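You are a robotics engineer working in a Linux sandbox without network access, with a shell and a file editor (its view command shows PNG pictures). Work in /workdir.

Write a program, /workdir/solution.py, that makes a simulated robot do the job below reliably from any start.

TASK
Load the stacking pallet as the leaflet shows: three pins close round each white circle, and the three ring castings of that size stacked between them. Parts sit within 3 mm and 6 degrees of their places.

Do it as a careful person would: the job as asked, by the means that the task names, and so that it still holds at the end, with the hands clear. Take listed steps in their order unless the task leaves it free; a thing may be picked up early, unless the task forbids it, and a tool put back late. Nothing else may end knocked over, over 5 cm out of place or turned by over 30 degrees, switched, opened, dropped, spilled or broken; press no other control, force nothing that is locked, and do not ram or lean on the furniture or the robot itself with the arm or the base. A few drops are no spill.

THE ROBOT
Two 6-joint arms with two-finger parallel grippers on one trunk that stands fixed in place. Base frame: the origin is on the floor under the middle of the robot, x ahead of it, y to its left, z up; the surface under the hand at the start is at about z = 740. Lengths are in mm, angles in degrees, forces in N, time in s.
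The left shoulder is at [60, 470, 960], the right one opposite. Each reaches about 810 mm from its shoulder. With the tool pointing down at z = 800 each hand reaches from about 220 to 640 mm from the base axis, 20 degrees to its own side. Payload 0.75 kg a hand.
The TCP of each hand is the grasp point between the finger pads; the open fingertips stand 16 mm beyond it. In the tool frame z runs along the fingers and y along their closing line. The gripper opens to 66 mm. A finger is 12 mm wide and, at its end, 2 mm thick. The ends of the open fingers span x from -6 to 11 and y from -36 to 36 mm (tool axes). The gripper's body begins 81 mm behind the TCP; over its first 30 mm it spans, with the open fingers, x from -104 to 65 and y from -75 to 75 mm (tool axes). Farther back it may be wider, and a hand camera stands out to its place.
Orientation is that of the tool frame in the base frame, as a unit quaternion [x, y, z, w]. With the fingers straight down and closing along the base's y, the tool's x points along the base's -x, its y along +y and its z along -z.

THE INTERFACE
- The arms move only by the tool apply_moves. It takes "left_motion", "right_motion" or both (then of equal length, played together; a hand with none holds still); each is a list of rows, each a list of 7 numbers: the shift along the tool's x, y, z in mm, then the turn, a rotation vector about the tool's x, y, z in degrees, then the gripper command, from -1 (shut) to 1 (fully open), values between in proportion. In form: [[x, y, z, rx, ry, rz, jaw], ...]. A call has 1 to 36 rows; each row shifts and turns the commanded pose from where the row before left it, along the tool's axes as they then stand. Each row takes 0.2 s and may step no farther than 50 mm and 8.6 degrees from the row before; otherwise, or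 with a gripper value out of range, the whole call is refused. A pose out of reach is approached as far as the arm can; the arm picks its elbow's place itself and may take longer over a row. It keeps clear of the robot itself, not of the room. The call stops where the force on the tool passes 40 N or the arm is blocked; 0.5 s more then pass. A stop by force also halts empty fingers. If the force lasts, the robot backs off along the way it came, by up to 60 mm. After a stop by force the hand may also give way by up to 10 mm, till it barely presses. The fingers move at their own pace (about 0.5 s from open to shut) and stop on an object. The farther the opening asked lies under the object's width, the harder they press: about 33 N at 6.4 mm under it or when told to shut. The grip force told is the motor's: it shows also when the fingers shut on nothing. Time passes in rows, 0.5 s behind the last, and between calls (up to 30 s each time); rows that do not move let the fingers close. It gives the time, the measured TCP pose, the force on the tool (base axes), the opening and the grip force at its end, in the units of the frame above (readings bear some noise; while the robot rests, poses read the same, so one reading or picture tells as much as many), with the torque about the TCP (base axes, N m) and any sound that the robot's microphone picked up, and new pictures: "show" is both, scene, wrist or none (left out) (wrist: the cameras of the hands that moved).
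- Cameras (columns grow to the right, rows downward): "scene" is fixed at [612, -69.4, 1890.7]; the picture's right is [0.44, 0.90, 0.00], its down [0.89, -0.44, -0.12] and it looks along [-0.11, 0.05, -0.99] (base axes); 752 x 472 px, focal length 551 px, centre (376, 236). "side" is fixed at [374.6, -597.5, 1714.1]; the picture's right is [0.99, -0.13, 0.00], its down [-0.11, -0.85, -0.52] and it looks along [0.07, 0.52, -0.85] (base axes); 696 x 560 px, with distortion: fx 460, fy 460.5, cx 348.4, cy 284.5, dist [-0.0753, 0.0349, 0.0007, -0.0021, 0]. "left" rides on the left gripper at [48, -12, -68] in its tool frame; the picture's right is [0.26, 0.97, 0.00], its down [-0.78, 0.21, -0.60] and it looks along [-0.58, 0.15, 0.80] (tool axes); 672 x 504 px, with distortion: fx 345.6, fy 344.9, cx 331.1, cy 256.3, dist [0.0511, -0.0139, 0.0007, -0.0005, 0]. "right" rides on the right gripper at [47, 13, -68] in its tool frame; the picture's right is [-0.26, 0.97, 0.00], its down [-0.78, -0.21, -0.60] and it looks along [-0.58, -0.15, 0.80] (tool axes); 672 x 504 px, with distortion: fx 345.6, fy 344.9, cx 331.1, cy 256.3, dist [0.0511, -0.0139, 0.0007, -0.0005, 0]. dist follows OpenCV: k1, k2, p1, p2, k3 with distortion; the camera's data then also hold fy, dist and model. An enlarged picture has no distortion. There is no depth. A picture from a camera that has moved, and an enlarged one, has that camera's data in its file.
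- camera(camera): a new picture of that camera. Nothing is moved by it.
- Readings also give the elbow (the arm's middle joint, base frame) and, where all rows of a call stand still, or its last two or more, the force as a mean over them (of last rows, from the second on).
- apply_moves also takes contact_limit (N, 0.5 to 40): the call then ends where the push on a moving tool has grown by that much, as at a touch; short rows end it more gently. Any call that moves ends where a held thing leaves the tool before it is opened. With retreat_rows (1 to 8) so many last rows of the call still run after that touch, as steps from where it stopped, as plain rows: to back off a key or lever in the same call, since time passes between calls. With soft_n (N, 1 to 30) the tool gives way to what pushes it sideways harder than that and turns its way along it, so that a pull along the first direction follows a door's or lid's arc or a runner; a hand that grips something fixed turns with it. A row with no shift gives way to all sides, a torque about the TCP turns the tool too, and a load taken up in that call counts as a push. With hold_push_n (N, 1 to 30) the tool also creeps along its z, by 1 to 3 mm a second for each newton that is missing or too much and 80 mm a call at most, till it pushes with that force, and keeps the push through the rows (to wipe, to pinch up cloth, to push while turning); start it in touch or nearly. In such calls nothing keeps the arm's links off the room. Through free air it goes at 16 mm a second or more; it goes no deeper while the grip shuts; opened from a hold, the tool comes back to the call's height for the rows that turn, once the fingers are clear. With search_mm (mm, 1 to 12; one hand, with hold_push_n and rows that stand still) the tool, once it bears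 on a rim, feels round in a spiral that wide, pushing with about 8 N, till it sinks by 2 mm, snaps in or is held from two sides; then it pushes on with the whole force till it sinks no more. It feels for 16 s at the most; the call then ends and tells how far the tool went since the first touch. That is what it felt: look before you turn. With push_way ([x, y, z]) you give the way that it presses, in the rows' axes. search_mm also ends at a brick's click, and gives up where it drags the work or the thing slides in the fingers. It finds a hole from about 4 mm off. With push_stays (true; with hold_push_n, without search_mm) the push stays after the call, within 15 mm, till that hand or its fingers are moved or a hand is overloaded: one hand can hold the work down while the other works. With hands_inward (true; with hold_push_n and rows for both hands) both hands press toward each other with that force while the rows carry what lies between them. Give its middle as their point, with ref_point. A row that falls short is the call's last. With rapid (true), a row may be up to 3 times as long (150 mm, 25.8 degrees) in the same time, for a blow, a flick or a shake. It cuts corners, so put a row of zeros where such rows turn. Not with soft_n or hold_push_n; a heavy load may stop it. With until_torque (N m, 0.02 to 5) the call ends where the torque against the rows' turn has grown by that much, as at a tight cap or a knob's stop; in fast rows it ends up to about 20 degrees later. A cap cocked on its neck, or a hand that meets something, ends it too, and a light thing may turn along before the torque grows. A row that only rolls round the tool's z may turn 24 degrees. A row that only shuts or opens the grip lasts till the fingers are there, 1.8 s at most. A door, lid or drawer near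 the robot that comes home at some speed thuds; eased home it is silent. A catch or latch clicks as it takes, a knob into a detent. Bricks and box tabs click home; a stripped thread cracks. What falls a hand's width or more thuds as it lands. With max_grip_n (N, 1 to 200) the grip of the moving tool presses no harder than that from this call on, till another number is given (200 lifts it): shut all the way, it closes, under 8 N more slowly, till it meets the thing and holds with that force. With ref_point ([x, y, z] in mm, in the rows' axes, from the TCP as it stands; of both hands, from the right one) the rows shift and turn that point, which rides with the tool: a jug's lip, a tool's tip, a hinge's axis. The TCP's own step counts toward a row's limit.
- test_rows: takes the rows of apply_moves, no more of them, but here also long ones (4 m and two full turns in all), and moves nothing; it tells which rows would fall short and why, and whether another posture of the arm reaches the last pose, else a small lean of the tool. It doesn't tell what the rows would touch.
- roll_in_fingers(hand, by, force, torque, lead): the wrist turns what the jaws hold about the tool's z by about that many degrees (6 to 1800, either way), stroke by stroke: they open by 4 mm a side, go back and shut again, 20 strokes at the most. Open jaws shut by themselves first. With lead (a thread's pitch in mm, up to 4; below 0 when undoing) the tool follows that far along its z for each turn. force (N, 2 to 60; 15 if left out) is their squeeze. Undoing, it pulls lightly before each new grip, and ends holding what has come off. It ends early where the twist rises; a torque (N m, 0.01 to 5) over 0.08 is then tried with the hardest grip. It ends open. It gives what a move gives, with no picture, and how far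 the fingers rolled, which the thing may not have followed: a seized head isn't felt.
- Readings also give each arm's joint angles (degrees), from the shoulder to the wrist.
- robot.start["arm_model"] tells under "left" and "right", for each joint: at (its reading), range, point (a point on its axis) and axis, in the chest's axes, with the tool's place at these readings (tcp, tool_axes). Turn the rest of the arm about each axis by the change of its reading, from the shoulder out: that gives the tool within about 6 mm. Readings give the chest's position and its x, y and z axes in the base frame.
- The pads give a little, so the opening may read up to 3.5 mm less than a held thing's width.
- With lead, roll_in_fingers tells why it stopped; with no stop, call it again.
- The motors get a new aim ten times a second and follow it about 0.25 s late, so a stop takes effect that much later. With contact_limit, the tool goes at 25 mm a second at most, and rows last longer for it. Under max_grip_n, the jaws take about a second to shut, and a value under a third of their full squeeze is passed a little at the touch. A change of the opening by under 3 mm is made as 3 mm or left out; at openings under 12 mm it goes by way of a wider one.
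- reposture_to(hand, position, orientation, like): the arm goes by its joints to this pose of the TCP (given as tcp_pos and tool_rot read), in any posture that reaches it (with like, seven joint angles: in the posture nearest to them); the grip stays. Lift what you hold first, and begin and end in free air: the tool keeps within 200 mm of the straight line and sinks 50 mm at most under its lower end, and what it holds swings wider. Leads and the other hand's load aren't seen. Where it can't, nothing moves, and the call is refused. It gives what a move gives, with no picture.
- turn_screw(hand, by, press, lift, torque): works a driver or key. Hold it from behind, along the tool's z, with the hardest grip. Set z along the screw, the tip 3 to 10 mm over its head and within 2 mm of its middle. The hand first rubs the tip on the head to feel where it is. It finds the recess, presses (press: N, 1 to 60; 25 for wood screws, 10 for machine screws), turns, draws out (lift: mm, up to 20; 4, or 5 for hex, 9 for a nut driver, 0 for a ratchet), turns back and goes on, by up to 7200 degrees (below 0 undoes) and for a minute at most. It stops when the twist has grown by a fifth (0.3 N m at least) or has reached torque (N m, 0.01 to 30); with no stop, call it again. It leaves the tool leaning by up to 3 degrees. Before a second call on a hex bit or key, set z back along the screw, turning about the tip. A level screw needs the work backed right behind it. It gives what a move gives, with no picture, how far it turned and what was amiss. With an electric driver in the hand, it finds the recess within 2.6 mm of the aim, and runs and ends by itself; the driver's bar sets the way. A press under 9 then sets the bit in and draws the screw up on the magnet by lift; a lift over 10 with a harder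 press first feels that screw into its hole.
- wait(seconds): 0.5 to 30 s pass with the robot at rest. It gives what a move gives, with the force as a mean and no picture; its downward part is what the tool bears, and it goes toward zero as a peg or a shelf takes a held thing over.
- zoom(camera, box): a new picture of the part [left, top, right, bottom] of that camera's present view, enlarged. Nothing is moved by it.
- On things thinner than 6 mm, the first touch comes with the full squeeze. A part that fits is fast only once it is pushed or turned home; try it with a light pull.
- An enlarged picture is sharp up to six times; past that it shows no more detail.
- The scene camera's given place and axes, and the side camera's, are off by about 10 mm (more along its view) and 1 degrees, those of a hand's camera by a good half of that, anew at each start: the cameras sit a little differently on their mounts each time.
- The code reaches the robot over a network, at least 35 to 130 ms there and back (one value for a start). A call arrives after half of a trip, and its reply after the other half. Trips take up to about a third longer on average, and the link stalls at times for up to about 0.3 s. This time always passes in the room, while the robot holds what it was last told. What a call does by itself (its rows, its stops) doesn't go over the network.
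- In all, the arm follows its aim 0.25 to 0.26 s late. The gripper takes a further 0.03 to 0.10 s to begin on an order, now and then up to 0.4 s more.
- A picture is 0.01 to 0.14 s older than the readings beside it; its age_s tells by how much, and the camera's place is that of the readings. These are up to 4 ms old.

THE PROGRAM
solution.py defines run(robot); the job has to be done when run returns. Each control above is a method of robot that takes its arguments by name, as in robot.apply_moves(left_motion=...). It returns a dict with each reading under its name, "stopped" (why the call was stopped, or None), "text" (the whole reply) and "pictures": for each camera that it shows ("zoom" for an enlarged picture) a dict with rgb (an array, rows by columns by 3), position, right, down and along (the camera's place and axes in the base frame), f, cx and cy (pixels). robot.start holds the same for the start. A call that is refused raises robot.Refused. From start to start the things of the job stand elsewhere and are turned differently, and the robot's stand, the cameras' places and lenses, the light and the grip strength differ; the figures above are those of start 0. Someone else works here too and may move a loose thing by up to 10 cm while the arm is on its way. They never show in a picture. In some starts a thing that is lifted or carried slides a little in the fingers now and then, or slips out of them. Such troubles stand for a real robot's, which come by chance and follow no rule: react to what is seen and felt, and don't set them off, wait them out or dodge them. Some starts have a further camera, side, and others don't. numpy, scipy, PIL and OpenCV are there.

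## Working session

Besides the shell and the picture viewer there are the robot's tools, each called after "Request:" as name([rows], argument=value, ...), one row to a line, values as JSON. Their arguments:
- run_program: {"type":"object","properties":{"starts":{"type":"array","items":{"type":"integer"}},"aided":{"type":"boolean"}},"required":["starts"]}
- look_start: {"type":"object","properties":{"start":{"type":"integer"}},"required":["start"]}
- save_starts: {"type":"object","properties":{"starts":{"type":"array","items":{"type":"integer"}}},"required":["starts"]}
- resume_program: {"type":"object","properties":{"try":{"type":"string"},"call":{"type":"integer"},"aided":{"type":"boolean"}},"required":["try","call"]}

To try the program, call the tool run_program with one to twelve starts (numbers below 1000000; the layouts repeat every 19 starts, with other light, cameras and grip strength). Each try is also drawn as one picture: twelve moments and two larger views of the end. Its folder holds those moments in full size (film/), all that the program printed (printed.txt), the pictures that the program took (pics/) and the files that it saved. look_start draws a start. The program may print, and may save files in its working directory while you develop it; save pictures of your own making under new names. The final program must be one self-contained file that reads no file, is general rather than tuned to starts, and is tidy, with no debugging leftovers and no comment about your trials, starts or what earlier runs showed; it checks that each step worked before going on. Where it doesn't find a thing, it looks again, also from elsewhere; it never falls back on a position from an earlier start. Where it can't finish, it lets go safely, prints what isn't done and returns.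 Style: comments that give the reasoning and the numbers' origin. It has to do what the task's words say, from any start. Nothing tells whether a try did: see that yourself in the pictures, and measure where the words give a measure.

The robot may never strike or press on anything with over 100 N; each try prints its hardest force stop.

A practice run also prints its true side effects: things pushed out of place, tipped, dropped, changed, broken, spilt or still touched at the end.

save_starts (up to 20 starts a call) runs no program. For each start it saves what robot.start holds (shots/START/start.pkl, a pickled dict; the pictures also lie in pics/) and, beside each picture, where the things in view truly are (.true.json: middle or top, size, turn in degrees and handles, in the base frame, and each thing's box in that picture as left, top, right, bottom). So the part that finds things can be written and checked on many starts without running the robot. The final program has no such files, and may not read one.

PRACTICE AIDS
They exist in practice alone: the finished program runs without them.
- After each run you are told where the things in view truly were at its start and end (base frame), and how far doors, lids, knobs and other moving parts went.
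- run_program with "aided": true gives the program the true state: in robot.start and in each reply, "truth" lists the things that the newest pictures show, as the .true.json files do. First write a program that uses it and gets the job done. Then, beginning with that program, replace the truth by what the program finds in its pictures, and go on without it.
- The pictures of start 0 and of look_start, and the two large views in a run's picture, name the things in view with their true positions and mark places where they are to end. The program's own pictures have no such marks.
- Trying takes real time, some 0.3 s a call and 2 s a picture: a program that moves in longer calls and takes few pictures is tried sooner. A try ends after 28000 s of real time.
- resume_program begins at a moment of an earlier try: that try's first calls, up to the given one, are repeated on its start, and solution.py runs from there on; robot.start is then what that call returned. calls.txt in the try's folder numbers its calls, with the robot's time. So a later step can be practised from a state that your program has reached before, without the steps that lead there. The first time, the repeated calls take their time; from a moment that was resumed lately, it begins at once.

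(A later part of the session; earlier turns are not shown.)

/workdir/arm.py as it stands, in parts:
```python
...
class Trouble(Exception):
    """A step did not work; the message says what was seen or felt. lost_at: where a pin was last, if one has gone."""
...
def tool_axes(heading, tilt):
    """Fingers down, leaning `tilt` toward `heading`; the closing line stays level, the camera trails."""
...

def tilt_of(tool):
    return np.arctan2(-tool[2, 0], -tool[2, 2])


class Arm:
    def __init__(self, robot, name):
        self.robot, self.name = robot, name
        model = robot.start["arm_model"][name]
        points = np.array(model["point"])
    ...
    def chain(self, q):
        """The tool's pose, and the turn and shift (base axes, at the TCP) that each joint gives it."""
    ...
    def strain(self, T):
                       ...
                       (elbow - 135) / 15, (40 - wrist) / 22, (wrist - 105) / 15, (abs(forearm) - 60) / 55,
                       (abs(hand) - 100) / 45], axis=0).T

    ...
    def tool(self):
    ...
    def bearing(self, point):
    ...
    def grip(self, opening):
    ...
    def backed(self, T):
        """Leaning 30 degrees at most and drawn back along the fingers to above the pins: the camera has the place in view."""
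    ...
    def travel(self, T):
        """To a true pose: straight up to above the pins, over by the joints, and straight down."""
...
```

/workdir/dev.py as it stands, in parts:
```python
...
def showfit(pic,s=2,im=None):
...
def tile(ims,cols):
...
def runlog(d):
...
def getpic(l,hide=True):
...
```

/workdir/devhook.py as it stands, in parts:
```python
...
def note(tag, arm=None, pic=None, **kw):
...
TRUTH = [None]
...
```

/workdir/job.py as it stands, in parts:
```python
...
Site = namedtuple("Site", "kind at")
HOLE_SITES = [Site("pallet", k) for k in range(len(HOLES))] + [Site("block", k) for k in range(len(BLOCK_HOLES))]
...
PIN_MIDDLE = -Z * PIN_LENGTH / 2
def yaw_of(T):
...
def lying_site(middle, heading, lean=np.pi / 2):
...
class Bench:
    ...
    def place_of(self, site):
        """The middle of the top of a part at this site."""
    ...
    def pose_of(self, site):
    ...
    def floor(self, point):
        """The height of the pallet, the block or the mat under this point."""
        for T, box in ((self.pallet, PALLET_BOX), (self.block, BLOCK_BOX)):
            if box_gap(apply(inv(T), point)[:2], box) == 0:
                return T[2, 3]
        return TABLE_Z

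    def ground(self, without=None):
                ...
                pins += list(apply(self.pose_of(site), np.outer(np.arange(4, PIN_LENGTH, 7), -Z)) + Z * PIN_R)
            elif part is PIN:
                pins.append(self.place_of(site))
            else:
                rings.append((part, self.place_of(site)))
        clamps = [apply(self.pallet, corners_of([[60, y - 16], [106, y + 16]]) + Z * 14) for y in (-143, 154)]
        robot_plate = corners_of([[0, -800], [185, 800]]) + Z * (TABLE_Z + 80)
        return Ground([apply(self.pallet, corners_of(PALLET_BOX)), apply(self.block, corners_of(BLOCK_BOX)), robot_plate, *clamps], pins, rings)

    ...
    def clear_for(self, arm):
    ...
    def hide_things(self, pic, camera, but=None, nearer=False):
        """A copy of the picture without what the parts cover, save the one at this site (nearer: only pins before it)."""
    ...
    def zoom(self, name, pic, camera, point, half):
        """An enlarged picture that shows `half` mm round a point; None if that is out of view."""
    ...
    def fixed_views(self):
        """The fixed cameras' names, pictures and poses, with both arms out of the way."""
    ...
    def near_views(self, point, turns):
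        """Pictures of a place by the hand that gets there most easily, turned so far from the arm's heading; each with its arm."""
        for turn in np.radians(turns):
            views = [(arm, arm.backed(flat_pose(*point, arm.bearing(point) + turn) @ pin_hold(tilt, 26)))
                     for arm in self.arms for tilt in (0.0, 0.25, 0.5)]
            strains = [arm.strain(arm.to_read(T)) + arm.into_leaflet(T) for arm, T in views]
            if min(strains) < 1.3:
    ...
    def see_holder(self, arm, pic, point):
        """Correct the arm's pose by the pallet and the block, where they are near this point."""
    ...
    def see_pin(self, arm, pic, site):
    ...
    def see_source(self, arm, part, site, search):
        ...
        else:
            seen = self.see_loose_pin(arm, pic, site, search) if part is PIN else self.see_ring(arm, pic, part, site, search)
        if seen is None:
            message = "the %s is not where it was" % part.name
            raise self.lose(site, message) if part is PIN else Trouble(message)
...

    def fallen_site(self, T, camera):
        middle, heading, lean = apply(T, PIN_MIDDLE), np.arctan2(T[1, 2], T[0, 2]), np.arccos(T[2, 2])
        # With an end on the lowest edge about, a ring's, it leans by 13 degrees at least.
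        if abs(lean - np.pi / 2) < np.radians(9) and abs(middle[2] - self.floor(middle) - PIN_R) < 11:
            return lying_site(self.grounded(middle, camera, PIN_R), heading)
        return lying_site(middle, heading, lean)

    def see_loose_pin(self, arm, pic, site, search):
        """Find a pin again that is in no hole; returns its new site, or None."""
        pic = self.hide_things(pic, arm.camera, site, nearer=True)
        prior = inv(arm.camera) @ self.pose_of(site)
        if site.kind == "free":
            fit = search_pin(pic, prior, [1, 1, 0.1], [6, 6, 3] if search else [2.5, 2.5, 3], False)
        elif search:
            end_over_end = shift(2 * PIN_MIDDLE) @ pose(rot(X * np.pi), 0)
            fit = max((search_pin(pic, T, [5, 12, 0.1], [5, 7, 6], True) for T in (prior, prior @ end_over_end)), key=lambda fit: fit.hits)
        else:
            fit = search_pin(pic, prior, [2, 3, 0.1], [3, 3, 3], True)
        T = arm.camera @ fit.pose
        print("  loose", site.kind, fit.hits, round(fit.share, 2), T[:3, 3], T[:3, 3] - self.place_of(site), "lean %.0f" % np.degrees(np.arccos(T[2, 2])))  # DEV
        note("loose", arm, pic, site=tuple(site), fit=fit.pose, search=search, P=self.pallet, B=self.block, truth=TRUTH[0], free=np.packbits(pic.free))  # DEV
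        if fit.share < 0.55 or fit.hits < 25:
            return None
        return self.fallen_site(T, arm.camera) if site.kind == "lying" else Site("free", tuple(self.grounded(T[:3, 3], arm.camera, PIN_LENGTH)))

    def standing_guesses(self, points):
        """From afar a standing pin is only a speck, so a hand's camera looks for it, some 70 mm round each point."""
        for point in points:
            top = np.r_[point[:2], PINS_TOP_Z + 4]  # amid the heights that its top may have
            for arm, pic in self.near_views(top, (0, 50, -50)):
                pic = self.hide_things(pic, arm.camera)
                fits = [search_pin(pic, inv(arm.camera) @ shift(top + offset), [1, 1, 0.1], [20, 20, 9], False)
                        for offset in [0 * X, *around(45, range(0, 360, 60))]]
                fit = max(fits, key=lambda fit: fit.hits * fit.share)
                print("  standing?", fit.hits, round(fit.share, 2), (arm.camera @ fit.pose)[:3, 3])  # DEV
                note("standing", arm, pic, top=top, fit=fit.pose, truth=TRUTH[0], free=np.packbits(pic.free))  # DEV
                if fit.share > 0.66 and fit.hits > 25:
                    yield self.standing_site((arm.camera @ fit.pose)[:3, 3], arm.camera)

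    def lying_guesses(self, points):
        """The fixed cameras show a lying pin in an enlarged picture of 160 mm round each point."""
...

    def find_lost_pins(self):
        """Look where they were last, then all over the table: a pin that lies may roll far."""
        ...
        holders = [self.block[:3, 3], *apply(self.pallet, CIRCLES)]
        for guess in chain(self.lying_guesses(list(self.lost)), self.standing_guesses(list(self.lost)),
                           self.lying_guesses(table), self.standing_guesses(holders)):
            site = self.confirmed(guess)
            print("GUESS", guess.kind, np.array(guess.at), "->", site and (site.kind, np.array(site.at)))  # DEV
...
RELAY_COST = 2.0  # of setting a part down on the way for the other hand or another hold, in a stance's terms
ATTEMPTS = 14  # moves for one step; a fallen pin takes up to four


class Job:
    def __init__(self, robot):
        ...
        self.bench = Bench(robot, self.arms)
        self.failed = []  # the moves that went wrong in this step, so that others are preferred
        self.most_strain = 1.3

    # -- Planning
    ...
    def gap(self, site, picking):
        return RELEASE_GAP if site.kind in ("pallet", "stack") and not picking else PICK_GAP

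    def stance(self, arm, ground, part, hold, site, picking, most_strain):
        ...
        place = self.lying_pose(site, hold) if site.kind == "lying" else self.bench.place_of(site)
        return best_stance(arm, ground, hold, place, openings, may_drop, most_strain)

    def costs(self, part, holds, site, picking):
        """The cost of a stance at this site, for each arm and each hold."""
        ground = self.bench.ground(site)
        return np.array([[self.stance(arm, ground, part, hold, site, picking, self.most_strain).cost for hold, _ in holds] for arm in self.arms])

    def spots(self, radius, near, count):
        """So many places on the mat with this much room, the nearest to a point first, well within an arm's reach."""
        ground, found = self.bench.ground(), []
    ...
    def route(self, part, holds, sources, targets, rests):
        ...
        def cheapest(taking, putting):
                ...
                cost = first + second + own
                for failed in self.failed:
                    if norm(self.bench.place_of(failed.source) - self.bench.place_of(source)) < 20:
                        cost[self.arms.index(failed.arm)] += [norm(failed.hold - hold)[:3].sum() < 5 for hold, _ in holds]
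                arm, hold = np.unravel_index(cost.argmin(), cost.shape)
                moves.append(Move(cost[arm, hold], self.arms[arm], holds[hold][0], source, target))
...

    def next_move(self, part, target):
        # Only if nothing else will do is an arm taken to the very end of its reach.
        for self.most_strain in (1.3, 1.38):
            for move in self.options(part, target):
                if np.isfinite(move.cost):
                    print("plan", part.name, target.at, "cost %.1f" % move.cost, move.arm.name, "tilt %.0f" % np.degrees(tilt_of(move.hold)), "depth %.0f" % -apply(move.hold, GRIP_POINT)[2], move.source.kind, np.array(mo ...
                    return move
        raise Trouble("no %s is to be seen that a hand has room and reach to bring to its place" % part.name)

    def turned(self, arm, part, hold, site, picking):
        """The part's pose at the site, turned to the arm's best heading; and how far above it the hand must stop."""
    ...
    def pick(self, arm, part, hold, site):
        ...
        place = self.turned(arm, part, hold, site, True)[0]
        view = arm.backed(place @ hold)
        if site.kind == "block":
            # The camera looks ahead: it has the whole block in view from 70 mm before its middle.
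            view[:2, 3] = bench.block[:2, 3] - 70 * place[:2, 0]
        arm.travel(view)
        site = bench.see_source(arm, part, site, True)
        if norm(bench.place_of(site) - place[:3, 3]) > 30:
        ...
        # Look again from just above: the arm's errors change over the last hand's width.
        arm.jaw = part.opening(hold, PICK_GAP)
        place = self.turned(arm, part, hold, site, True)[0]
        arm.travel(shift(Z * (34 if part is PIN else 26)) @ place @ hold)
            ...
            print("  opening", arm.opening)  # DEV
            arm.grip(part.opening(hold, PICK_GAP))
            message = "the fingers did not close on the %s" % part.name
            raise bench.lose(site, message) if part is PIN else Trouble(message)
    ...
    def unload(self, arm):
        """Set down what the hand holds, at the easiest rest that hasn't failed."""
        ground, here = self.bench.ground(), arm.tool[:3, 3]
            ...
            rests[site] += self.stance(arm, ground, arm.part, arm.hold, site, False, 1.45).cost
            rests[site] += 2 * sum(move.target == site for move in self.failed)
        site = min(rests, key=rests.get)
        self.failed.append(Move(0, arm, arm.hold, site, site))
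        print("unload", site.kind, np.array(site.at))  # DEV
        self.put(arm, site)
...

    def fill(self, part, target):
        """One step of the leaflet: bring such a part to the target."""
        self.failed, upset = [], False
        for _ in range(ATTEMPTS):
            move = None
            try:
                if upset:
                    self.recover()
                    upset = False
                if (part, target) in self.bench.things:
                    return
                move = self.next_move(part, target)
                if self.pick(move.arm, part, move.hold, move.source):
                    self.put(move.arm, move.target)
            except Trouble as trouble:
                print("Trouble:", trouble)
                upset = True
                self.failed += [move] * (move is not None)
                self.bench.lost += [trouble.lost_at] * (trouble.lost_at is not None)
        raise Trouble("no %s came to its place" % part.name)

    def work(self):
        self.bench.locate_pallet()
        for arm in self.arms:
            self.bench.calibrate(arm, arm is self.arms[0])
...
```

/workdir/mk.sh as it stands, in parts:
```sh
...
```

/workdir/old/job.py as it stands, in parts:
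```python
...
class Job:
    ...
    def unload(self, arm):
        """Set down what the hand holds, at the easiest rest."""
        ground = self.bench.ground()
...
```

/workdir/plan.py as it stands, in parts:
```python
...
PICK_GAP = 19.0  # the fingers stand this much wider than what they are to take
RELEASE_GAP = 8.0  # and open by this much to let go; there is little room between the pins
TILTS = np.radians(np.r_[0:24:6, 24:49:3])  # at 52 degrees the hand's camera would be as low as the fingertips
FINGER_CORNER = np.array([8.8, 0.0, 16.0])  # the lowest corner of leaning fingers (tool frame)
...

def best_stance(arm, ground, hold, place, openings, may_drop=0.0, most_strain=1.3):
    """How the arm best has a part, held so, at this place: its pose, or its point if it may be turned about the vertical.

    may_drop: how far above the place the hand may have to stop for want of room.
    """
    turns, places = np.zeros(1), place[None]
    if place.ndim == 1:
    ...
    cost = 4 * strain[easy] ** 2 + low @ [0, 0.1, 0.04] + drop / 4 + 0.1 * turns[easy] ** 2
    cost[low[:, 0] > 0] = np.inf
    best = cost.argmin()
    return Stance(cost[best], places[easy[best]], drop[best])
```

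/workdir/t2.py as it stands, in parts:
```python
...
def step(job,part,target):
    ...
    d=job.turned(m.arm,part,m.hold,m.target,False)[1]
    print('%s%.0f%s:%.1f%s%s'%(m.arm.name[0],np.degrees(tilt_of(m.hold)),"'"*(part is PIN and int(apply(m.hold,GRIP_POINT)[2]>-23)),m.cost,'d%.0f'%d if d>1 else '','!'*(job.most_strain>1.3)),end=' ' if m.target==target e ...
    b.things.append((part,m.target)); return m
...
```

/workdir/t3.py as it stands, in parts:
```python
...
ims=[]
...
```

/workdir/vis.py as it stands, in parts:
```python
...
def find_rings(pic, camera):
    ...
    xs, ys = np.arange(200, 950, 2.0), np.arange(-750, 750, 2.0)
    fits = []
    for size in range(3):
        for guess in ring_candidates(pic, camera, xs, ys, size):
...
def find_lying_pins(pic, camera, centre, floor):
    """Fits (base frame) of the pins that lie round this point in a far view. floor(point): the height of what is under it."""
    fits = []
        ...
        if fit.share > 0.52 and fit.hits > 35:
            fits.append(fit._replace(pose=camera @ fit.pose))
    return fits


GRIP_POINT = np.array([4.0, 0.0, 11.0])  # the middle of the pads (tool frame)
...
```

```bash
cd /workdir && grep -n "" runs/021_start7/printed.txt | sed -n 14,75p | cut -c1-200; grep -n -A22 "^plan pin 2 cost 0.9" runs/021_start7/printed.txt | cut -c1-200; python3 t3.py runs/021_start7 standing 2,3,4,5,6,7
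```

```text
14:  survey 0.79 [(0, 582.0, 352.0), (0, 413.0, 172.0), (1, 458.0, 372.0), (1, 599.0, -462.0), (2, 753.0, 338.0), (2, 680.0, 170.0), (2, 583.0, -330.0), (1, 558.0, 194.0), (0, 451.0, -468.0)]
15:  camera side 778 0.94
16:  lying [ 449.3 -169.5  747. ] 33 0.39
17:  lying [ 449.3 -194.7  747. ] 34 0.4
18:  block 43 0.96 [0.5] [-1.9  0.7]
19:  standing? 33 0.66 [ 462.1 -312.4  801.3]
20:  block 39 1.0 [-0.1] [0.3 0.1]
21:  standing? 47 0.71 [ 461.7 -324.9  826.2]
22:  block 40 0.95 [-0.1] [0.2 0.1]
23:  loose free 38 0.86 [ 459.3 -327.8  832.6] [-0.3 -0.1 -0.4] lean 0
24:GUESS free [ 459.6 -327.7  833. ] -> ('free', array([ 459.1, -327.9,  833. ]))
25:plan pin 0 cost 3.2 right tilt 18 depth 26 free [ 459.1 -327.9  833. ] -> pallet 12
26:  loose free 44 0.75 [ 462.3 -328.   835.8] [ 3.2 -0.1  2.8] lean 1
27:  loose free 28 0.61 [ 468.  -332.2  840.3] [ 3.  -2.5  7.3] lean 1
28:  grip at [ 0.5 -0.6 -0.6]
29:  lifted 12.9 12.9 28.3
30:  held 71 0.82 [ 1.  -0.8] [ -0.9  -0.5 -15.9] SLID
31:FAKE DROP pin [ 476.2 -335.4  848.7]
32:Trouble: the pin slipped out of the right hand
33:  survey 0.79 [(0, 582.0, 352.0), (0, 413.0, 172.0), (1, 458.0, 372.0), (2, 680.0, 170.0), (2, 753.0, 338.0), (1, 599.0, -461.0), (2, 583.0, -330.0), (1, 558.0, 194.0), (0, 451.0, -468.0)]
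34:  lying [ 448.5 -176.9  747. ] 35 0.42
35:  lying [ 448.5 -202.2  747. ] 34 0.4
36:  block 38 0.97 [-0.2] [0.2 0.2]
37:  standing? 43 0.72 [ 446.4 -348.4  806.8]
38:  block 50 0.96 [0.1] [-0.2  0.8]
39:  loose free 28 0.4 [ 447.2 -336.9  834.1] [4.9 9.7 1.1] lean 1
40:  block 48 0.98 [-0.2] [-0.1 -0.1]
41:  loose free 14 0.2 [ 443.1 -330.1  830.7] [ 0.9 16.5 -2.3] lean 0
42:GUESS free [ 442.2 -346.6  833. ] -> None
43:  block 47 1.0 [-0.] [ 0.4 -0.4]
44:  standing? 40 0.67 [ 444.9 -355.7  837. ]
45:  block 52 1.0 [0.2] [0.3 0.2]
46:  loose free 36 0.51 [ 442.  -343.8  831.2] [-2.9 11.1 -1.8] lean 2
47:  block 46 1.0 [-0.2] [-0.5 -0. ]
48:  loose free 23 0.33 [ 436.2 -333.3  830.3] [-8.7 21.7 -2.7] lean 0
49:GUESS free [ 444.9 -354.9  833. ] -> None
50:  block 42 1.0 [-0.] [-0.2  0.4]
51:  standing? 42 0.7 [ 456.6 -316.   796.4]
52:  block 38 1.0 [0.1] [ 0.3 -0.5]
53:  loose free 43 0.61 [ 457.8 -323.1  825.1] [  4.4 -11.5  -7.9] lean 3
54:GUESS free [ 453.5 -311.6  833. ] -> ('free', array([ 454.4, -324.2,  833. ]))
55:plan pin 0 cost 3.9 right tilt 18 depth 20 free [ 454.4 -324.2  833. ] -> pallet 12
56:  loose free 30 0.57 [ 463.8 -324.3  830. ] [ 9.4 -0.  -3. ] lean 0
57:  loose free 32 0.52 [ 464.7 -324.1  830.5] [ 3.7 -1.6 -2.5] lean 0
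58:Trouble: the pin is not where it was
59:  survey 0.79 [(1, 558.0, 194.0), (1, 458.0, 372.0), (2, 680.0, 170.0), (2, 582.0, -329.0), (2, 753.0, 338.0), (0, 582.0, 352.0), (1, 599.0, -461.0), (0, 413.0, 172.0), (0, 451.0, -468.0)]
60:  lying [ 448.4 -165.7  747. ] 34 0.4
61:  lying [ 448.4 -191.   747. ] 36 0.43
62:  block 47 0.98 [0.] [-0.1  0.3]
63:  standing? 34 0.52 [ 465.7 -318.1  806.7]
64:  block 39 1.0 [-0.2] [0.4 0.1]
65:  standing? 41 0.68 [ 437.6 -346.4  806.6]
66:  block 53 1.0 [-0.] [-0.2  0.5]
67:  loose free 32 0.46 [ 442.6 -339.8  828.9] [ 6.2  9.8 -4.1] lean 1
68:  block 48 1.0 [-0.1] [-0.3 -0. ]
69:  loose free 16 0.24 [ 429.9 -335.8  830.6] [-6.4 13.8 -2.4] lean 1
70:GUESS free [ 436.4 -349.6  833. ] -> None
71:  block 48 0.98 [0.1] [-0.1  0. ]
72:  standing? 41 0.59 [ 443.9 -348.1  809. ]
73:  lying [ 163.8 -499.8  747. ] 43 0.52
74:  lying [ 162.8 -503.8  747. ] 45 0.54
75:CUT right None ["right hand out of reach, approached as far as the arm can: row 10 (row 10: the arm would meet the robot's body; short by 14.0 mm and 4.0 degrees)"] 65.9 [ 173.4 -542.4  887.7]
295:plan pin 2 cost 0.9 right tilt 33 depth 26 block 5 -> pallet 2
296-  block 25 1.0   block 3 0.05 Trouble: the block is not where it was
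297-  survey 0.79 [(0, 582.0, 352.0), (0, 413.0, 172.0), (1, 458.0, 372.0), (2, 680.0, 170.0), (1, 599.0, -462.0), (2, 583.0, -330.0), (2, 753.0, 338.0), (1, 558.0, 194.0), (0, 451.0, -468.0)]
298-plan pin 2 cost 1.0 right tilt 33 depth 26 block 2 -> pallet 2
299-  block 25 0.93   block 4 0.07 Trouble: the block is not where it was
300-  survey 0.79 [(0, 413.0, 172.0), (1, 458.0, 372.0), (1, 599.0, -462.0), (1, 558.0, 194.0), (2, 583.0, -329.0), (2, 679.0, 170.0), (2, 753.0, 338.0), (0, 582.0, 352.0), (0, 451.0, -468.0)]
301-plan pin 2 cost 1.2 right tilt 33 depth 26 block 1 -> pallet 2
302-  block 23 0.92   block 5 0.08 Trouble: the block is not where it was
303-  survey 0.79 [(0, 582.0, 352.0), (1, 458.0, 372.0), (2, 753.0, 338.0), (2, 679.0, 170.0), (2, 583.0, -329.0), (1, 599.0, -461.0), (0, 451.0, -468.0), (1, 558.0, 194.0), (0, 413.0, 172.0)]
304-plan pin 2 cost 1.4 right tilt 33 depth 26 block 0 -> pallet 2
305-  block 24 0.96   block 7 0.11 Trouble: the block is not where it was
306-  survey 0.79 [(0, 582.0, 352.0), (0, 413.0, 172.0), (1, 458.0, 372.0), (1, 599.0, -462.0), (2, 679.0, 170.0), (2, 753.0, 338.0), (1, 558.0, 194.0), (0, 451.0, -468.0), (2, 583.0, -329.0)]
307-plan pin 2 cost 1.6 right tilt 33 depth 20 block 5 -> pallet 2
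308-  block 44 0.96 [0.9] [-4.2  1.7]
309-  block 36 0.97 [0.] [0.1 0. ]
310-  pin 54 0.89 [-0.3 -0.2] [ 0.  -0.6 -1.1]
311-  grip at [ 0.4 -0.2 -0.1]
312-  lifted 12.9 12.9 28.1
313-  held 67 0.79 [ 0.1 -1.2] [-0.1 -0.2 -0.5] 
314-  held 66 0.78 [-0.2 -0.4] [ 0.1  0.  -0.2] 
315-  pallet True 229 0.81 [ 0.   0.1 -0.3] [-1.   0.8 -0.3]
316-  held 69 0.81 [-0.   0.1] [ 0.3  0.  -0. ] 
317-  pallet True 167 0.85 [-0.  -0.1 -0. ] [0.7 0.3 0.4]
29
```

View /workdir/v/a.png

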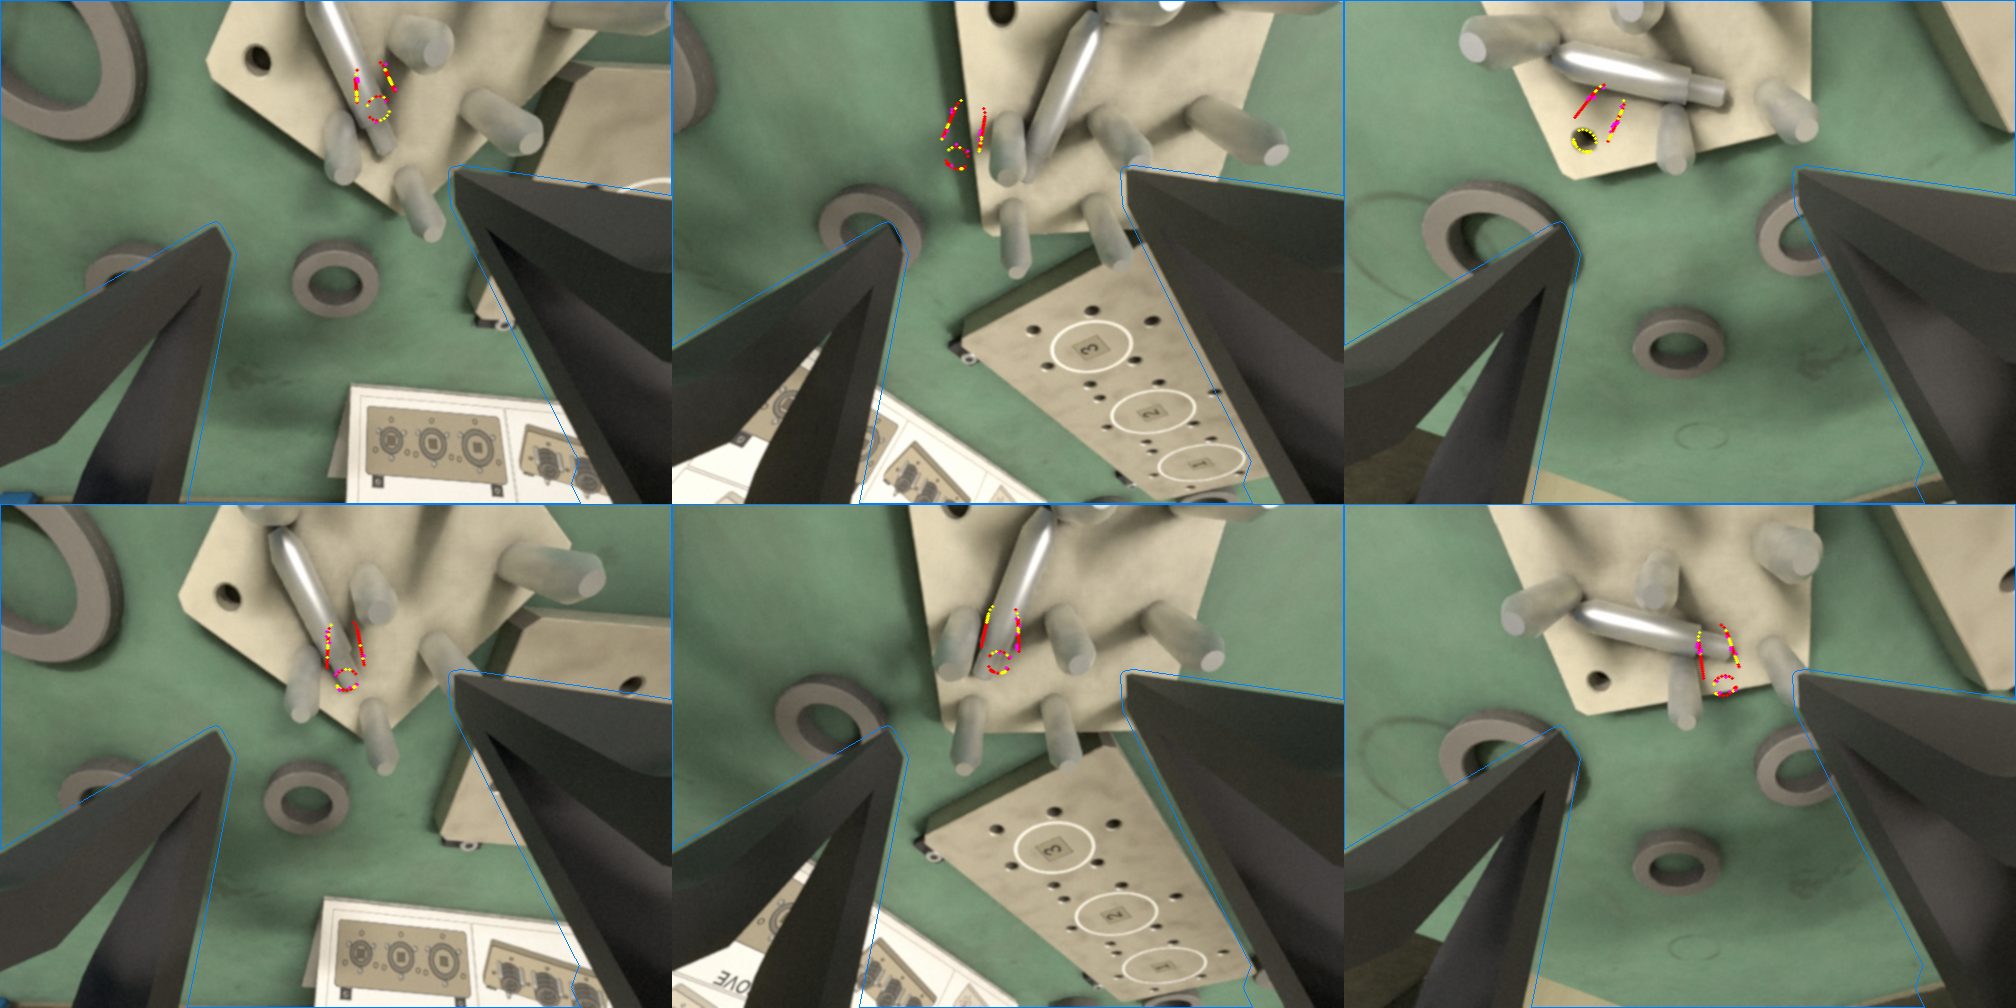

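```bash
cd /workdir && python3 - <<'EOF'
from dev import *
L=[l for l in runlog('runs/021_start7') if l['tag']=='block']
ims=[]
for i,l in enumerate(L):
    T,m,r=l['last']; h=int(((m[3]>0)&(abs(r)<1.2)).sum())
    if 22<=h<=32: ims.append(showfit(getpic(l),1)); print(i,h)
cv2.imwrite('v/a.png',cv2.resize(tile(ims[-6:],3),None,fx=.7,fy=.7,interpolation=cv2.INTER_AREA))
EOF
for r in 018_start10 018_start17 018_start3 018_start5 017_start0 017_start1; do grep -A1 "^plan pin.*block" runs/$r/printed.txt | grep -o "^  block [0-9]* [0-9.]*" | tr '\n' ' '; echo; done
```

```text
30 28
37 32
40 25
42 25
44 23
46 24
50 31
52 31
  block 55 1.0   block 49 0.98   block 54 0.95   block 68 0.99   block 56 0.98   block 60 0.98   block 78 0.99   block 87 0.99   block 103 1.0 
  block 42 0.93   block 58 1.0   block 67 0.89   block 58 0.89   block 75 0.97   block 53 0.96   block 75 0.99   block 100 0.96   block 84 0.88 
  block 51 0.98   block 60 0.97   block 68 1.0   block 64 1.0   block 86 1.0   block 87 0.97   block 97 1.0   block 89 1.0   block 98 0.99 
  block 24 0.5   block 42 1.0   block 42 0.91   block 59 0.97   block 39 0.95   block 53 0.98   block 54 1.0   block 60 0.98   block 62 0.98   block 80 0.95 
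  block 50 1.0   block 49 1.0   block 46 1.0   block 60 1.0   block 52 0.96   block 65 0.98   block 71 1.0   block 86 1.0   block 84 1.0 
  block 59 0.98   block 60 0.98   block 52 1.0   block 63 0.98   block 69 1.0   block 71 0.97   block 85 1.0   block 99 1.0   block 85 0.99 
```

View /workdir/v/a.png

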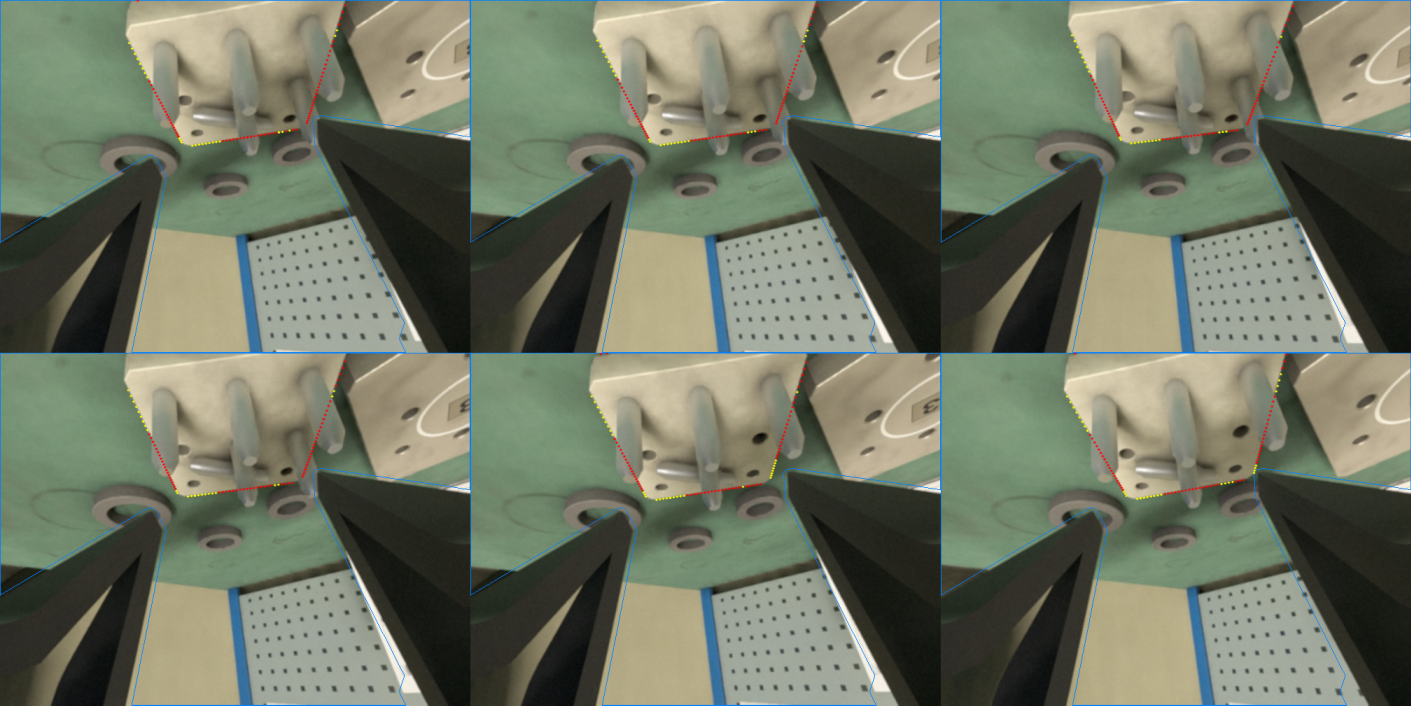

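```bash
cd /workdir && python3 - <<'EOF'
def sub(s,old,new,n=1):
    assert s.count(old)>=1,old
    return s.replace(old,new) if n==0 else s.replace(old,new,n)
a=open('arm.py').read()
a=sub(a,'''                       (abs(hand) - 100) / 45], axis=0).T''','''                       (abs(hand) - 100) / 45, (300 - norm((T[..., :3, 3] - self.shoulder)[..., :2]).T) / 80], axis=0).T''')
a=sub(a,'''def tilt_of(tool):
    return np.arctan2(-tool[2, 0], -tool[2, 2])
''','''def tilt_of(tool):
    return np.arctan2(-tool[2, 0], -tool[2, 2])


def overview(point, heading, tilt):
    """A pose from which the hand's camera has some 70 mm round a point in view, clear of the fingers."""
    return pose(tool_axes(heading, tilt), point) @ shift(-Z * 160)
''')
open('arm.py','w').write(a)

p=open('plan.py').read()
p=sub(p,'''def best_stance(arm, ground, hold, place, openings, may_drop=0.0, most_strain=1.3):''','''def best_stance(arm, ground, hold, place, openings, may_drop, most_strain, setbacks):''')
p=sub(p,'''    may_drop: how far above the place the hand may have to stop for want of room.
''','''    may_drop: how far above the place the hand may have to stop for want of room.
    setbacks: how often this step has gone wrong; each time other arms, places, leans and headings are favoured.
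''')
p=sub(p,'''    cost[low[:, 0] > 0] = np.inf
''','''    cost += min(setbacks, 3) * 0.3 * (1 + np.sin(2.4 * setbacks + arm.outward + places[0, 1, 3] / 40 + 5 * tilt_of(hold) + 3 * turns[easy]))
    cost[low[:, 0] > 0] = np.inf
''')
p=sub(p,'''RELEASE_GAP = 8.0  # and open by this much to let go; there is little room between the pins
''','''LYING_GAP = 11.0  # a pin that lies may be close to a wall
RELEASE_GAP = 8.0  # they open by this much to let go; there is little room between the pins
''')
open('plan.py','w').write(p)

j=open('job.py').read()
j=sub(j,'''        """The height of the pallet, the block or the mat under this point."""
        for T, box in ((self.pallet, PALLET_BOX), (self.block, BLOCK_BOX)):
            if box_gap(apply(inv(T), point)[:2], box) == 0:
                return T[2, 3]
        return TABLE_Z
''','''        """The height of the mat, the pallet, the block or a ring under this point."""
        tops = [T[2, 3] for T, box in ((self.pallet, PALLET_BOX), (self.block, BLOCK_BOX)) if box_gap(apply(inv(T), point)[:2], box) == 0]
        tops += [self.place_of(site)[2] for part, site in self.things
                 if part is not PIN and part.bore < norm((point - self.place_of(site))[:2]) < part.radius]
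        return max(tops, default=TABLE_Z)
''')
j=sub(j,'''            views = [(arm, arm.backed(flat_pose(*point, arm.bearing(point) + turn) @ pin_hold(tilt, 26)))
                     for arm in self.arms for tilt in (0.0, 0.25, 0.5)]
''','''            views = [(arm, overview(point, arm.bearing(point) + turn, tilt)) for arm in self.arms for tilt in (0.15, 0.35, 0.55)]
''')
i0=j.index('    def fallen_site('); i1=j.index('    def find_lost_pins(')
j=j[:i0]+'''    def fallen_site(self, T, camera):
        middle, heading, lean = apply(T, PIN_MIDDLE), np.arctan2(T[1, 2], T[0, 2]), np.arccos(T[2, 2])
        # With an end on the lowest edge about, a ring's, it leans by 13 degrees at least.
        if abs(lean - np.pi / 2) < np.radians(9):
            return lying_site(self.grounded(middle, camera, PIN_R), heading)
        end = apply(T, 2 * PIN_MIDDLE * (lean < np.pi / 2))
        return lying_site(middle + self.grounded(end, camera, SPIGOT_R) - end, heading, lean)

    def search_lying(self, pic, camera, site):
        """Fit a pin that lies about here, either way round: flat, or leaning if there is an edge under it."""
        middle, heading = apply(self.pose_of(site), PIN_MIDDLE), site.at[3]
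        floors = [self.floor(middle + around(r, np.degrees(heading))) for r in range(-42, 43, 7)]
        fits = []
        for slope in np.radians([0, 22, -22, 45, -45] if max(floors) > min(floors) else [0]):
            z = min(floors) + SPIGOT_R + abs(np.sin(slope)) * PIN_LENGTH / 2 if slope else self.floor(middle) + PIN_R
            for lean in (np.pi / 2 + slope, -np.pi / 2 + slope):
                prior = inv(camera) @ self.pose_of(lying_site(np.r_[middle[:2], z], heading, lean))
                fit = search_pin(pic, prior, [5, 7 if slope else 0.7, 0.1], [4, 7, 6], True)
                print("    slope %.0f" % np.degrees(slope), fit.hits, round(fit.share, 2), "%.0f" % np.degrees(np.arccos((camera @ fit.pose)[2, 2])))  # DEV
                fits.append((fit.hits - 5 * bool(slope), fit))
        return max(fits, key=lambda fit: fit[0])[1]

    def see_loose_pin(self, arm, pic, site, search):
        """Find a pin again that is in no hole; returns its new site, or None."""
        pic = self.hide_things(pic, arm.camera, site)
        prior = inv(arm.camera) @ self.pose_of(site)
        if site.kind == "free":
            fit = search_pin(pic, prior, [1, 1, 0.1], [5, 5, 2] if search else [2.5, 2.5, 2], False)
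        elif search:
            fit = self.search_lying(pic, arm.camera, site)
        else:
            fit = search_pin(pic, prior, [2, 0.7 if site.at[4] == np.pi / 2 else 3, 0.1], [3, 3, 3], True)
        T = arm.camera @ fit.pose
        print("  loose", site.kind, fit.hits, round(fit.share, 2), T[:3, 3], T[:3, 3] - self.place_of(site), "lean %.0f" % np.degrees(np.arccos(T[2, 2])))  # DEV
        note("loose", arm, pic, site=tuple(site), fit=fit.pose, search=search, P=self.pallet, B=self.block, truth=TRUTH[0], free=np.packbits(pic.free))  # DEV
        if site.kind == "lying":
            return self.fallen_site(T, arm.camera) if fit.share > 0.55 and fit.hits > 25 else None
        top = self.grounded(T[:3, 3], arm.camera, PIN_LENGTH)
        return Site("free", tuple(top)) if fit.share > 0.66 and fit.hits > 20 and abs(top[2] - T[2, 3]) < 7 else None

    def near_guesses(self, points):
        """From afar a standing pin is only a speck, so a hand's camera looks for it, some 70 mm round each point."""
        for point in points:
            for arm, pic in self.near_views(np.r_[point[:2], PINS_TOP_Z - 30], (0, 50, -50)):
                pic, camera = self.hide_things(pic, arm.camera), arm.camera
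                top = np.r_[point[:2], PINS_TOP_Z + 4]  # amid the heights that its top may have
                fit = max((search_pin(pic, inv(camera) @ shift(top + offset), [1, 1, 0.1], [20, 20, 9], False)
                           for offset in [0 * X, *around(45, range(0, 360, 60))]), key=lambda fit: fit.hits * fit.share)
                print("  standing?", fit.hits, round(fit.share, 2), (camera @ fit.pose)[:3, 3])  # DEV
                note("standing", arm, pic, top=top, fit=fit.pose, truth=TRUTH[0], free=np.packbits(pic.free))  # DEV
                guesses = [(fit.share, self.standing_site((camera @ fit.pose)[:3, 3], camera))] * (fit.share > 0.66 and fit.hits > 20)
                guesses += [(fit.share, self.fallen_site(fit.pose, camera)) for fit in find_lying_pins(pic, camera, point, self.floor)]
                yield from [site for _, site in sorted(guesses, reverse=True)[:2]]

    def far_guesses(self, points):
        """The fixed cameras show a lying pin in an enlarged picture of 160 mm round each point."""
        for name, pic, camera in self.fixed_views():
            for point in points:
                self.clear_for(None)
                near = self.zoom(name, pic, camera, np.r_[point[:2], TABLE_Z], 160)
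                if near is not None:
                    fits = find_lying_pins(self.hide_things(near, camera), camera, point, self.floor)
                    note("lying", None, near, camera=camera, point=point, truth=TRUTH[0], P=self.pallet, B=self.block)  # DEV
                    yield from [self.fallen_site(fit.pose, camera) for fit in fits[:2]]

    def confirmed(self, guess):
        """The site of the pin that a hand's camera, looking from another side, finds at this guess; or None."""
        middle = apply(self.pose_of(guess), PIN_MIDDLE)
        for arm, pic in self.near_views(middle, (25, -25)):
            if guess in HOLE_SITES and self.see_pin(arm, self.hide_things(pic, arm.camera), guess):
                return guess
            site = None if guess in HOLE_SITES else self.see_loose_pin(arm, pic, guess, True)
            if site is not None and norm(apply(self.pose_of(site), PIN_MIDDLE) - middle) < (25 if site.kind == "lying" else 9):
                return site
        return None

'''+j[i1:]
j=sub(j,'''        for guess in chain(self.lying_guesses(list(self.lost)), self.standing_guesses(list(self.lost)),
                           self.lying_guesses(table), self.standing_guesses(holders)):
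''','''        for guess in chain(self.far_guesses(self.lost), self.near_guesses(self.lost), self.far_guesses(table), self.near_guesses(holders)):
            # A picture may show a pin once more that has been found since it was taken.
            if any(norm(apply(self.pose_of(guess) - self.pose_of(site), PIN_MIDDLE)) < 10 for _, site in self.things):
                continue
''')
j=sub(j,'''        else:
            seen = self.see_loose_pin(arm, pic, site, search) if part is PIN else self.see_ring(arm, pic, part, site, search)
''','''        elif part is PIN:
            self.see_holder(arm, pic, self.place_of(site))
            seen = self.see_loose_pin(arm, pic, site, search)
        else:
            seen = self.see_ring(arm, pic, part, site, search)
''')
j=sub(j,'''        self.failed = []  # the moves that went wrong in this step, so that others are preferred
        self.most_strain = 1.3
''','''        self.setbacks = 0  # in the present step
''')
j=sub(j,'''        return RELEASE_GAP if site.kind in ("pallet", "stack") and not picking else PICK_GAP
''','''        return LYING_GAP if site.kind == "lying" else PICK_GAP if picking or site.kind == "free" else RELEASE_GAP
''')
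j=sub(j,'''        return best_stance(arm, ground, hold, place, openings, may_drop, most_strain)
''','''        return best_stance(arm, ground, hold, place, openings, may_drop, most_strain, max(self.setbacks - 1, 0))
''')
j=sub(j,'''        ground = self.bench.ground(site)
        return np.array([[self.stance(arm, ground, part, hold, site, picking, self.most_strain).cost for hold, _ in holds] for arm in self.arms])
''','''        ground = self.bench.ground(site)
        # Only after a setback is an arm taken to the very end of its reach.
        most_strain = 1.38 if self.setbacks else 1.3
        return np.array([[self.stance(arm, ground, part, hold, site, picking, most_strain).cost for hold, _ in holds] for arm in self.arms])
''')
j=sub(j,'''                for failed in self.failed:
                    if norm(self.bench.place_of(failed.source) - self.bench.place_of(source)) < 20:
                        cost[self.arms.index(failed.arm)] += [norm(failed.hold - hold)[:3].sum() < 5 for hold, _ in holds]
''','')
i0=j.index('    def next_move('); i1=j.index('    def turned(')
j=j[:i0]+'''    def next_move(self, part, target):
        for move in self.options(part, target):
            if np.isfinite(move.cost):
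                print("plan", part.name, target.at, "cost %.1f" % move.cost, move.arm.name, "tilt %.0f" % np.degrees(tilt_of(move.hold)), "depth %.0f" % -apply(move.hold, GRIP_POINT)[2], move.source.kind, np.array(move.source.at), "->", move.target.kind, np.array(move.target.at))  # DEV
                return move
        self.setbacks += 3  # this is worth fewer tries than other troubles
        raise Trouble("no %s is to be seen that a hand has room and reach to bring to its place" % part.name)

'''+j[i1:]
j=sub(j,'''        view = arm.backed(place @ hold)
        if site.kind == "block":
            # The camera looks ahead: it has the whole block in view from 70 mm before its middle.
            view[:2, 3] = bench.block[:2, 3] - 70 * place[:2, 0]
        arm.travel(view)
''','''        arm.travel(overview(bench.block[:3, 3], yaw_of(place), min(tilt_of(hold), 0.45)) if site.kind == "block" else arm.backed(place @ hold))
''')
j=sub(j,'''        arm.jaw = part.opening(hold, PICK_GAP)
''','''        arm.jaw = part.opening(hold, self.gap(site, True))
''')
j=sub(j,'''            arm.grip(part.opening(hold, PICK_GAP))
''','''            arm.grip(part.opening(hold, self.gap(site, True)))
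''')
j=sub(j,'''at the easiest rest that hasn't failed."""''','''at the easiest rest."""''')
j=sub(j,'''            rests[site] += 2 * sum(move.target == site for move in self.failed)
''','')
j=sub(j,'''        self.failed.append(Move(0, arm, arm.hold, site, site))
''','')
i0=j.index('    def fill('); i1=j.index('    def work(')
j=j[:i0]+'''    def fill(self, part, target):
        """One step of the leaflet: bring such a part to the target."""
        self.setbacks, upset = 0, False
        for _ in range(MOST_MOVES):
            try:
                if upset:
                    self.recover()
                    upset = False
                if (part, target) in self.bench.things:
                    return
                move = self.next_move(part, target)
                if self.pick(move.arm, part, move.hold, move.source):
                    self.put(move.arm, move.target)
            except Trouble as trouble:
                print("\\n" * 1 + "Trouble:", trouble)
                self.setbacks, upset = self.setbacks + 1, True
                if trouble.lost_at is not None:
                    self.bench.lost.append(trouble.lost_at)
                if self.setbacks > MOST_SETBACKS:
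                    break
        raise Trouble("no %s came to its place" % part.name)

'''+j[i1:]
j=sub(j,'''ATTEMPTS = 14  # moves for one step; a fallen pin takes up to four
''','''MOST_MOVES, MOST_SETBACKS = 24, 11  # in one step; a fallen pin takes up to four moves
''')
open('job.py','w').write(j)
v=open('vis.py').read()
v=sub(v,'''    fits = []
    for point, heading in bar_candidates(''','''    fits = []
    for point, heading in bar_candidates(''')
v=sub(v,'''            fits.append(fit._replace(pose=camera @ fit.pose))
    return fits
''','''            fits.append(fit._replace(pose=camera @ fit.pose))
    fits.sort(key=lambda fit: -fit.hits)
    return [fit for k, fit in enumerate(fits) if all(norm((fit.pose - better.pose)[:3, 3]) > 10 for better in fits[:k])]
''')
v=sub(v,'''of the pins that lie round this point in a far view. floor(point): the height of what is under it."""''','''of the pins that lie round this point, the best first. floor(point): the height of what is under it."""''')
open('vis.py','w').write(v)
t=open('t2.py').read().replace(""",'!'*(job.most_strain>1.3))""",""",'')""")
open('t2.py','w').write(t)
EOF
sh mk.sh; cat > t20.py <<'EOF'
from t2 import *
# near views of lying pins from run 021 and 019
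S.note=lambda *a,**k:None
for d,s in (('021_start3',3),('021_start4',4),('021_start7',7)):
    job=make(s); b=job.bench; b.things=[]
    for l in runlog('runs/'+d):
        if l['tag']=='loose' and l['site'][0]=='lying' and l['search']:
            b.pallet,b.block=l['P'],l['B']; p=getpic(l); p.free=np.unpackbits(l['free'])[:p.free.size].reshape(p.free.shape)
            class A: camera=l['tool']@inv(l['eye'])
            site=Site(*l['site']); m=apply(b.pose_of(site),PIN_MIDDLE)
            t=min(l['truth'],key=lambda t:norm(t['centre']-m))
            if norm(t['centre']-m)>25 or t['tilt']<30: 
                with contextlib.redirect_stdout(io.StringIO()): f=b.search_lying(p,A.camera,site)
                print('false',f.hits,round(f.share,2)); continue
            print(d,'true',t['centre'],t['tilt']); b.see_loose_pin(A,p,site,True)
L=runlog('runs/019_start3'); job=make(3); b=job.bench; b.things=[]
l=[l for l in L if l['tag']=='drophand' and l['target']['tilt']==66][0]; b.pallet,b.block=l['P'],l['B']
class A: camera=l['tool']@inv(l['eye'])
s=b.see_loose_pin(A,getpic(l),lying_site(np.array([302,-241,747.]),np.radians(-66)),True); print(apply(b.pose_of(s),PIN_MIDDLE),l['target']['centre'])
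L=runlog('runs/021_start7'); job=make(7); b=job.bench; b.things=[]
b.pallet,b.block=[(l['P'],l['B']) for l in L if l['tag']=='loose'][3]
for l in [l for l in L if l['tag']=='standing'][2:8]:
    p=getpic(l); p.free=np.unpackbits(l['free'])[:p.free.size].reshape(p.free.shape)
    t0=time.time()
    with contextlib.redirect_stdout(io.StringIO()): F=find_lying_pins(p,l['tool']@inv(l['eye']),l['top'],b.floor)
    print([(f.hits,round(f.share,2),apply(f.pose,PIN_MIDDLE)) for f in F],'%.1f'%(time.time()-t0))
EOF
OMP_NUM_THREADS=1 python3 t20.py
```

```text
021_start3 true [338.0, -217.0, 747.0] 90
    slope 0 82 0.98 90
    slope 0 55 0.65 90
    slope 22 79 0.94 102
    slope 22 57 0.63 59
    slope -22 72 0.86 79
    slope -22 56 0.67 108
    slope 45 61 0.73 115
    slope 45 50 0.55 51
    slope -45 51 0.56 49
    slope -45 48 0.57 132
  loose lying 82 0.98 [ 316.2 -185.9  744.9] [ 1.8 -3.2 -2.1] lean 90
021_start3 true [338.0, -217.0, 747.0] 90
    slope 0 74 0.91 90
    slope 0 55 0.73 90
    slope 22 66 0.96 106
    slope 22 49 0.58 71
    slope -22 76 0.93 82
    slope -22 61 0.73 106
    slope 45 58 0.75 144
    slope 45 50 0.55 41
    slope -45 41 0.45 46
    slope -45 41 0.55 134
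  loose lying 74 0.91 [ 320.6 -187.   747.1] [ 4.1 -1.4  0.1] lean 90
021_start3 true [364.0, 83.0, 747.0] 90
    slope 0 65 0.9 90
    slope 0 43 0.61 90
  loose lying 65 0.9 [389.8  94.9 746.3] [-0.2  0.5 -0.7] lean 90
021_start3 true [364.0, 83.0, 747.0] 90
    slope 0 52 0.7 90
    slope 0 47 0.63 90
  loose lying 52 0.7 [390.4  92.2 740.4] [ 0.7 -2.6 -6.6] lean 90
021_start3 true [491.0, -41.0, 771.0] 90
    slope 0 64 0.7 90
    slope 0 52 0.62 91
  loose lying 64 0.7 [474.3  -4.2 769.6] [ 0.  -1.6 -1.4] lean 90
021_start3 true [491.0, -41.0, 771.0] 90
    slope 0 70 0.77 90
    slope 0 65 0.77 90
  loose lying 70 0.77 [474.1  -6.1 768.8] [ 2.3 -1.5 -2.2] lean 90
false 9 0.11
false 19 0.23
false 24 0.29
false 12 0.13
021_start4 true [539.0, 9.0, 771.0] 90
    slope 0 67 0.8 90
    slope 0 49 0.58 90
  loose lying 67 0.8 [550.7  53.  769.9] [ 1.2 -0.5 -1.1] lean 90
021_start4 true [539.0, 9.0, 771.0] 90
    slope 0 60 0.82 90
    slope 0 40 0.57 90
  loose lying 60 0.82 [551.5  53.8 767.1] [ 3.8  0.2 -3.9] lean 90
021_start4 true [379.0, 46.0, 747.0] 90
    slope 0 80 0.88 90
    slope 0 62 0.74 90
  loose lying 80 0.88 [382.8  89.7 745. ] [ 2.8  4.2 -2. ] lean 90
021_start7 true [450.0, -325.0, 769.0] 90
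    slope 0 57 0.9 90
    slope 0 49 0.83 90
  loose lying 57 0.9 [ 420.  -349.5  769.8] [-1.8 -2.1  0.8] lean 90
false 19 0.23
false 18 0.21
false 18 0.21
false 17 0.2
021_start7 true [450.0, -326.0, 769.0] 90
    slope 0 60 0.71 90
    slope 0 47 0.56 90
  loose lying 60 0.71 [ 422.7 -348.9  766.2] [ 1.  -0.5 -2.8] lean 90
    slope 0 51 0.61 90
    slope 0 40 0.48 90
    slope 22 57 0.68 110
    slope 22 50 0.55 62
    slope -22 80 0.88 61
    slope -22 58 0.69 118
    slope 45 58 0.69 123
    slope 45 45 0.49 55
    slope -45 79 0.87 59
    slope -45 56 0.67 124
  loose lying 80 0.88 [ 314.5 -269.8  774.5] [-1.9  3.6 27.5] lean 61
[ 301.3 -242.7  762.2] [310.0, -241.0, 758.0]
[(55, np.float64(0.89), array([ 450.8, -331.7,  771.3]))] 1.0
[(43, np.float64(0.77), array([ 452.9, -330.3,  768.5]))] 1.0
[(54, np.float64(0.78), array([ 451.8, -330.1,  771.1]))] 1.0
[(62, np.float64(0.91), array([ 452.3, -330.6,  768.8]))] 1.1
[(58, np.float64(0.85), array([ 452.8, -330.4,  767.2]))] 1.1
[] 0.6
```

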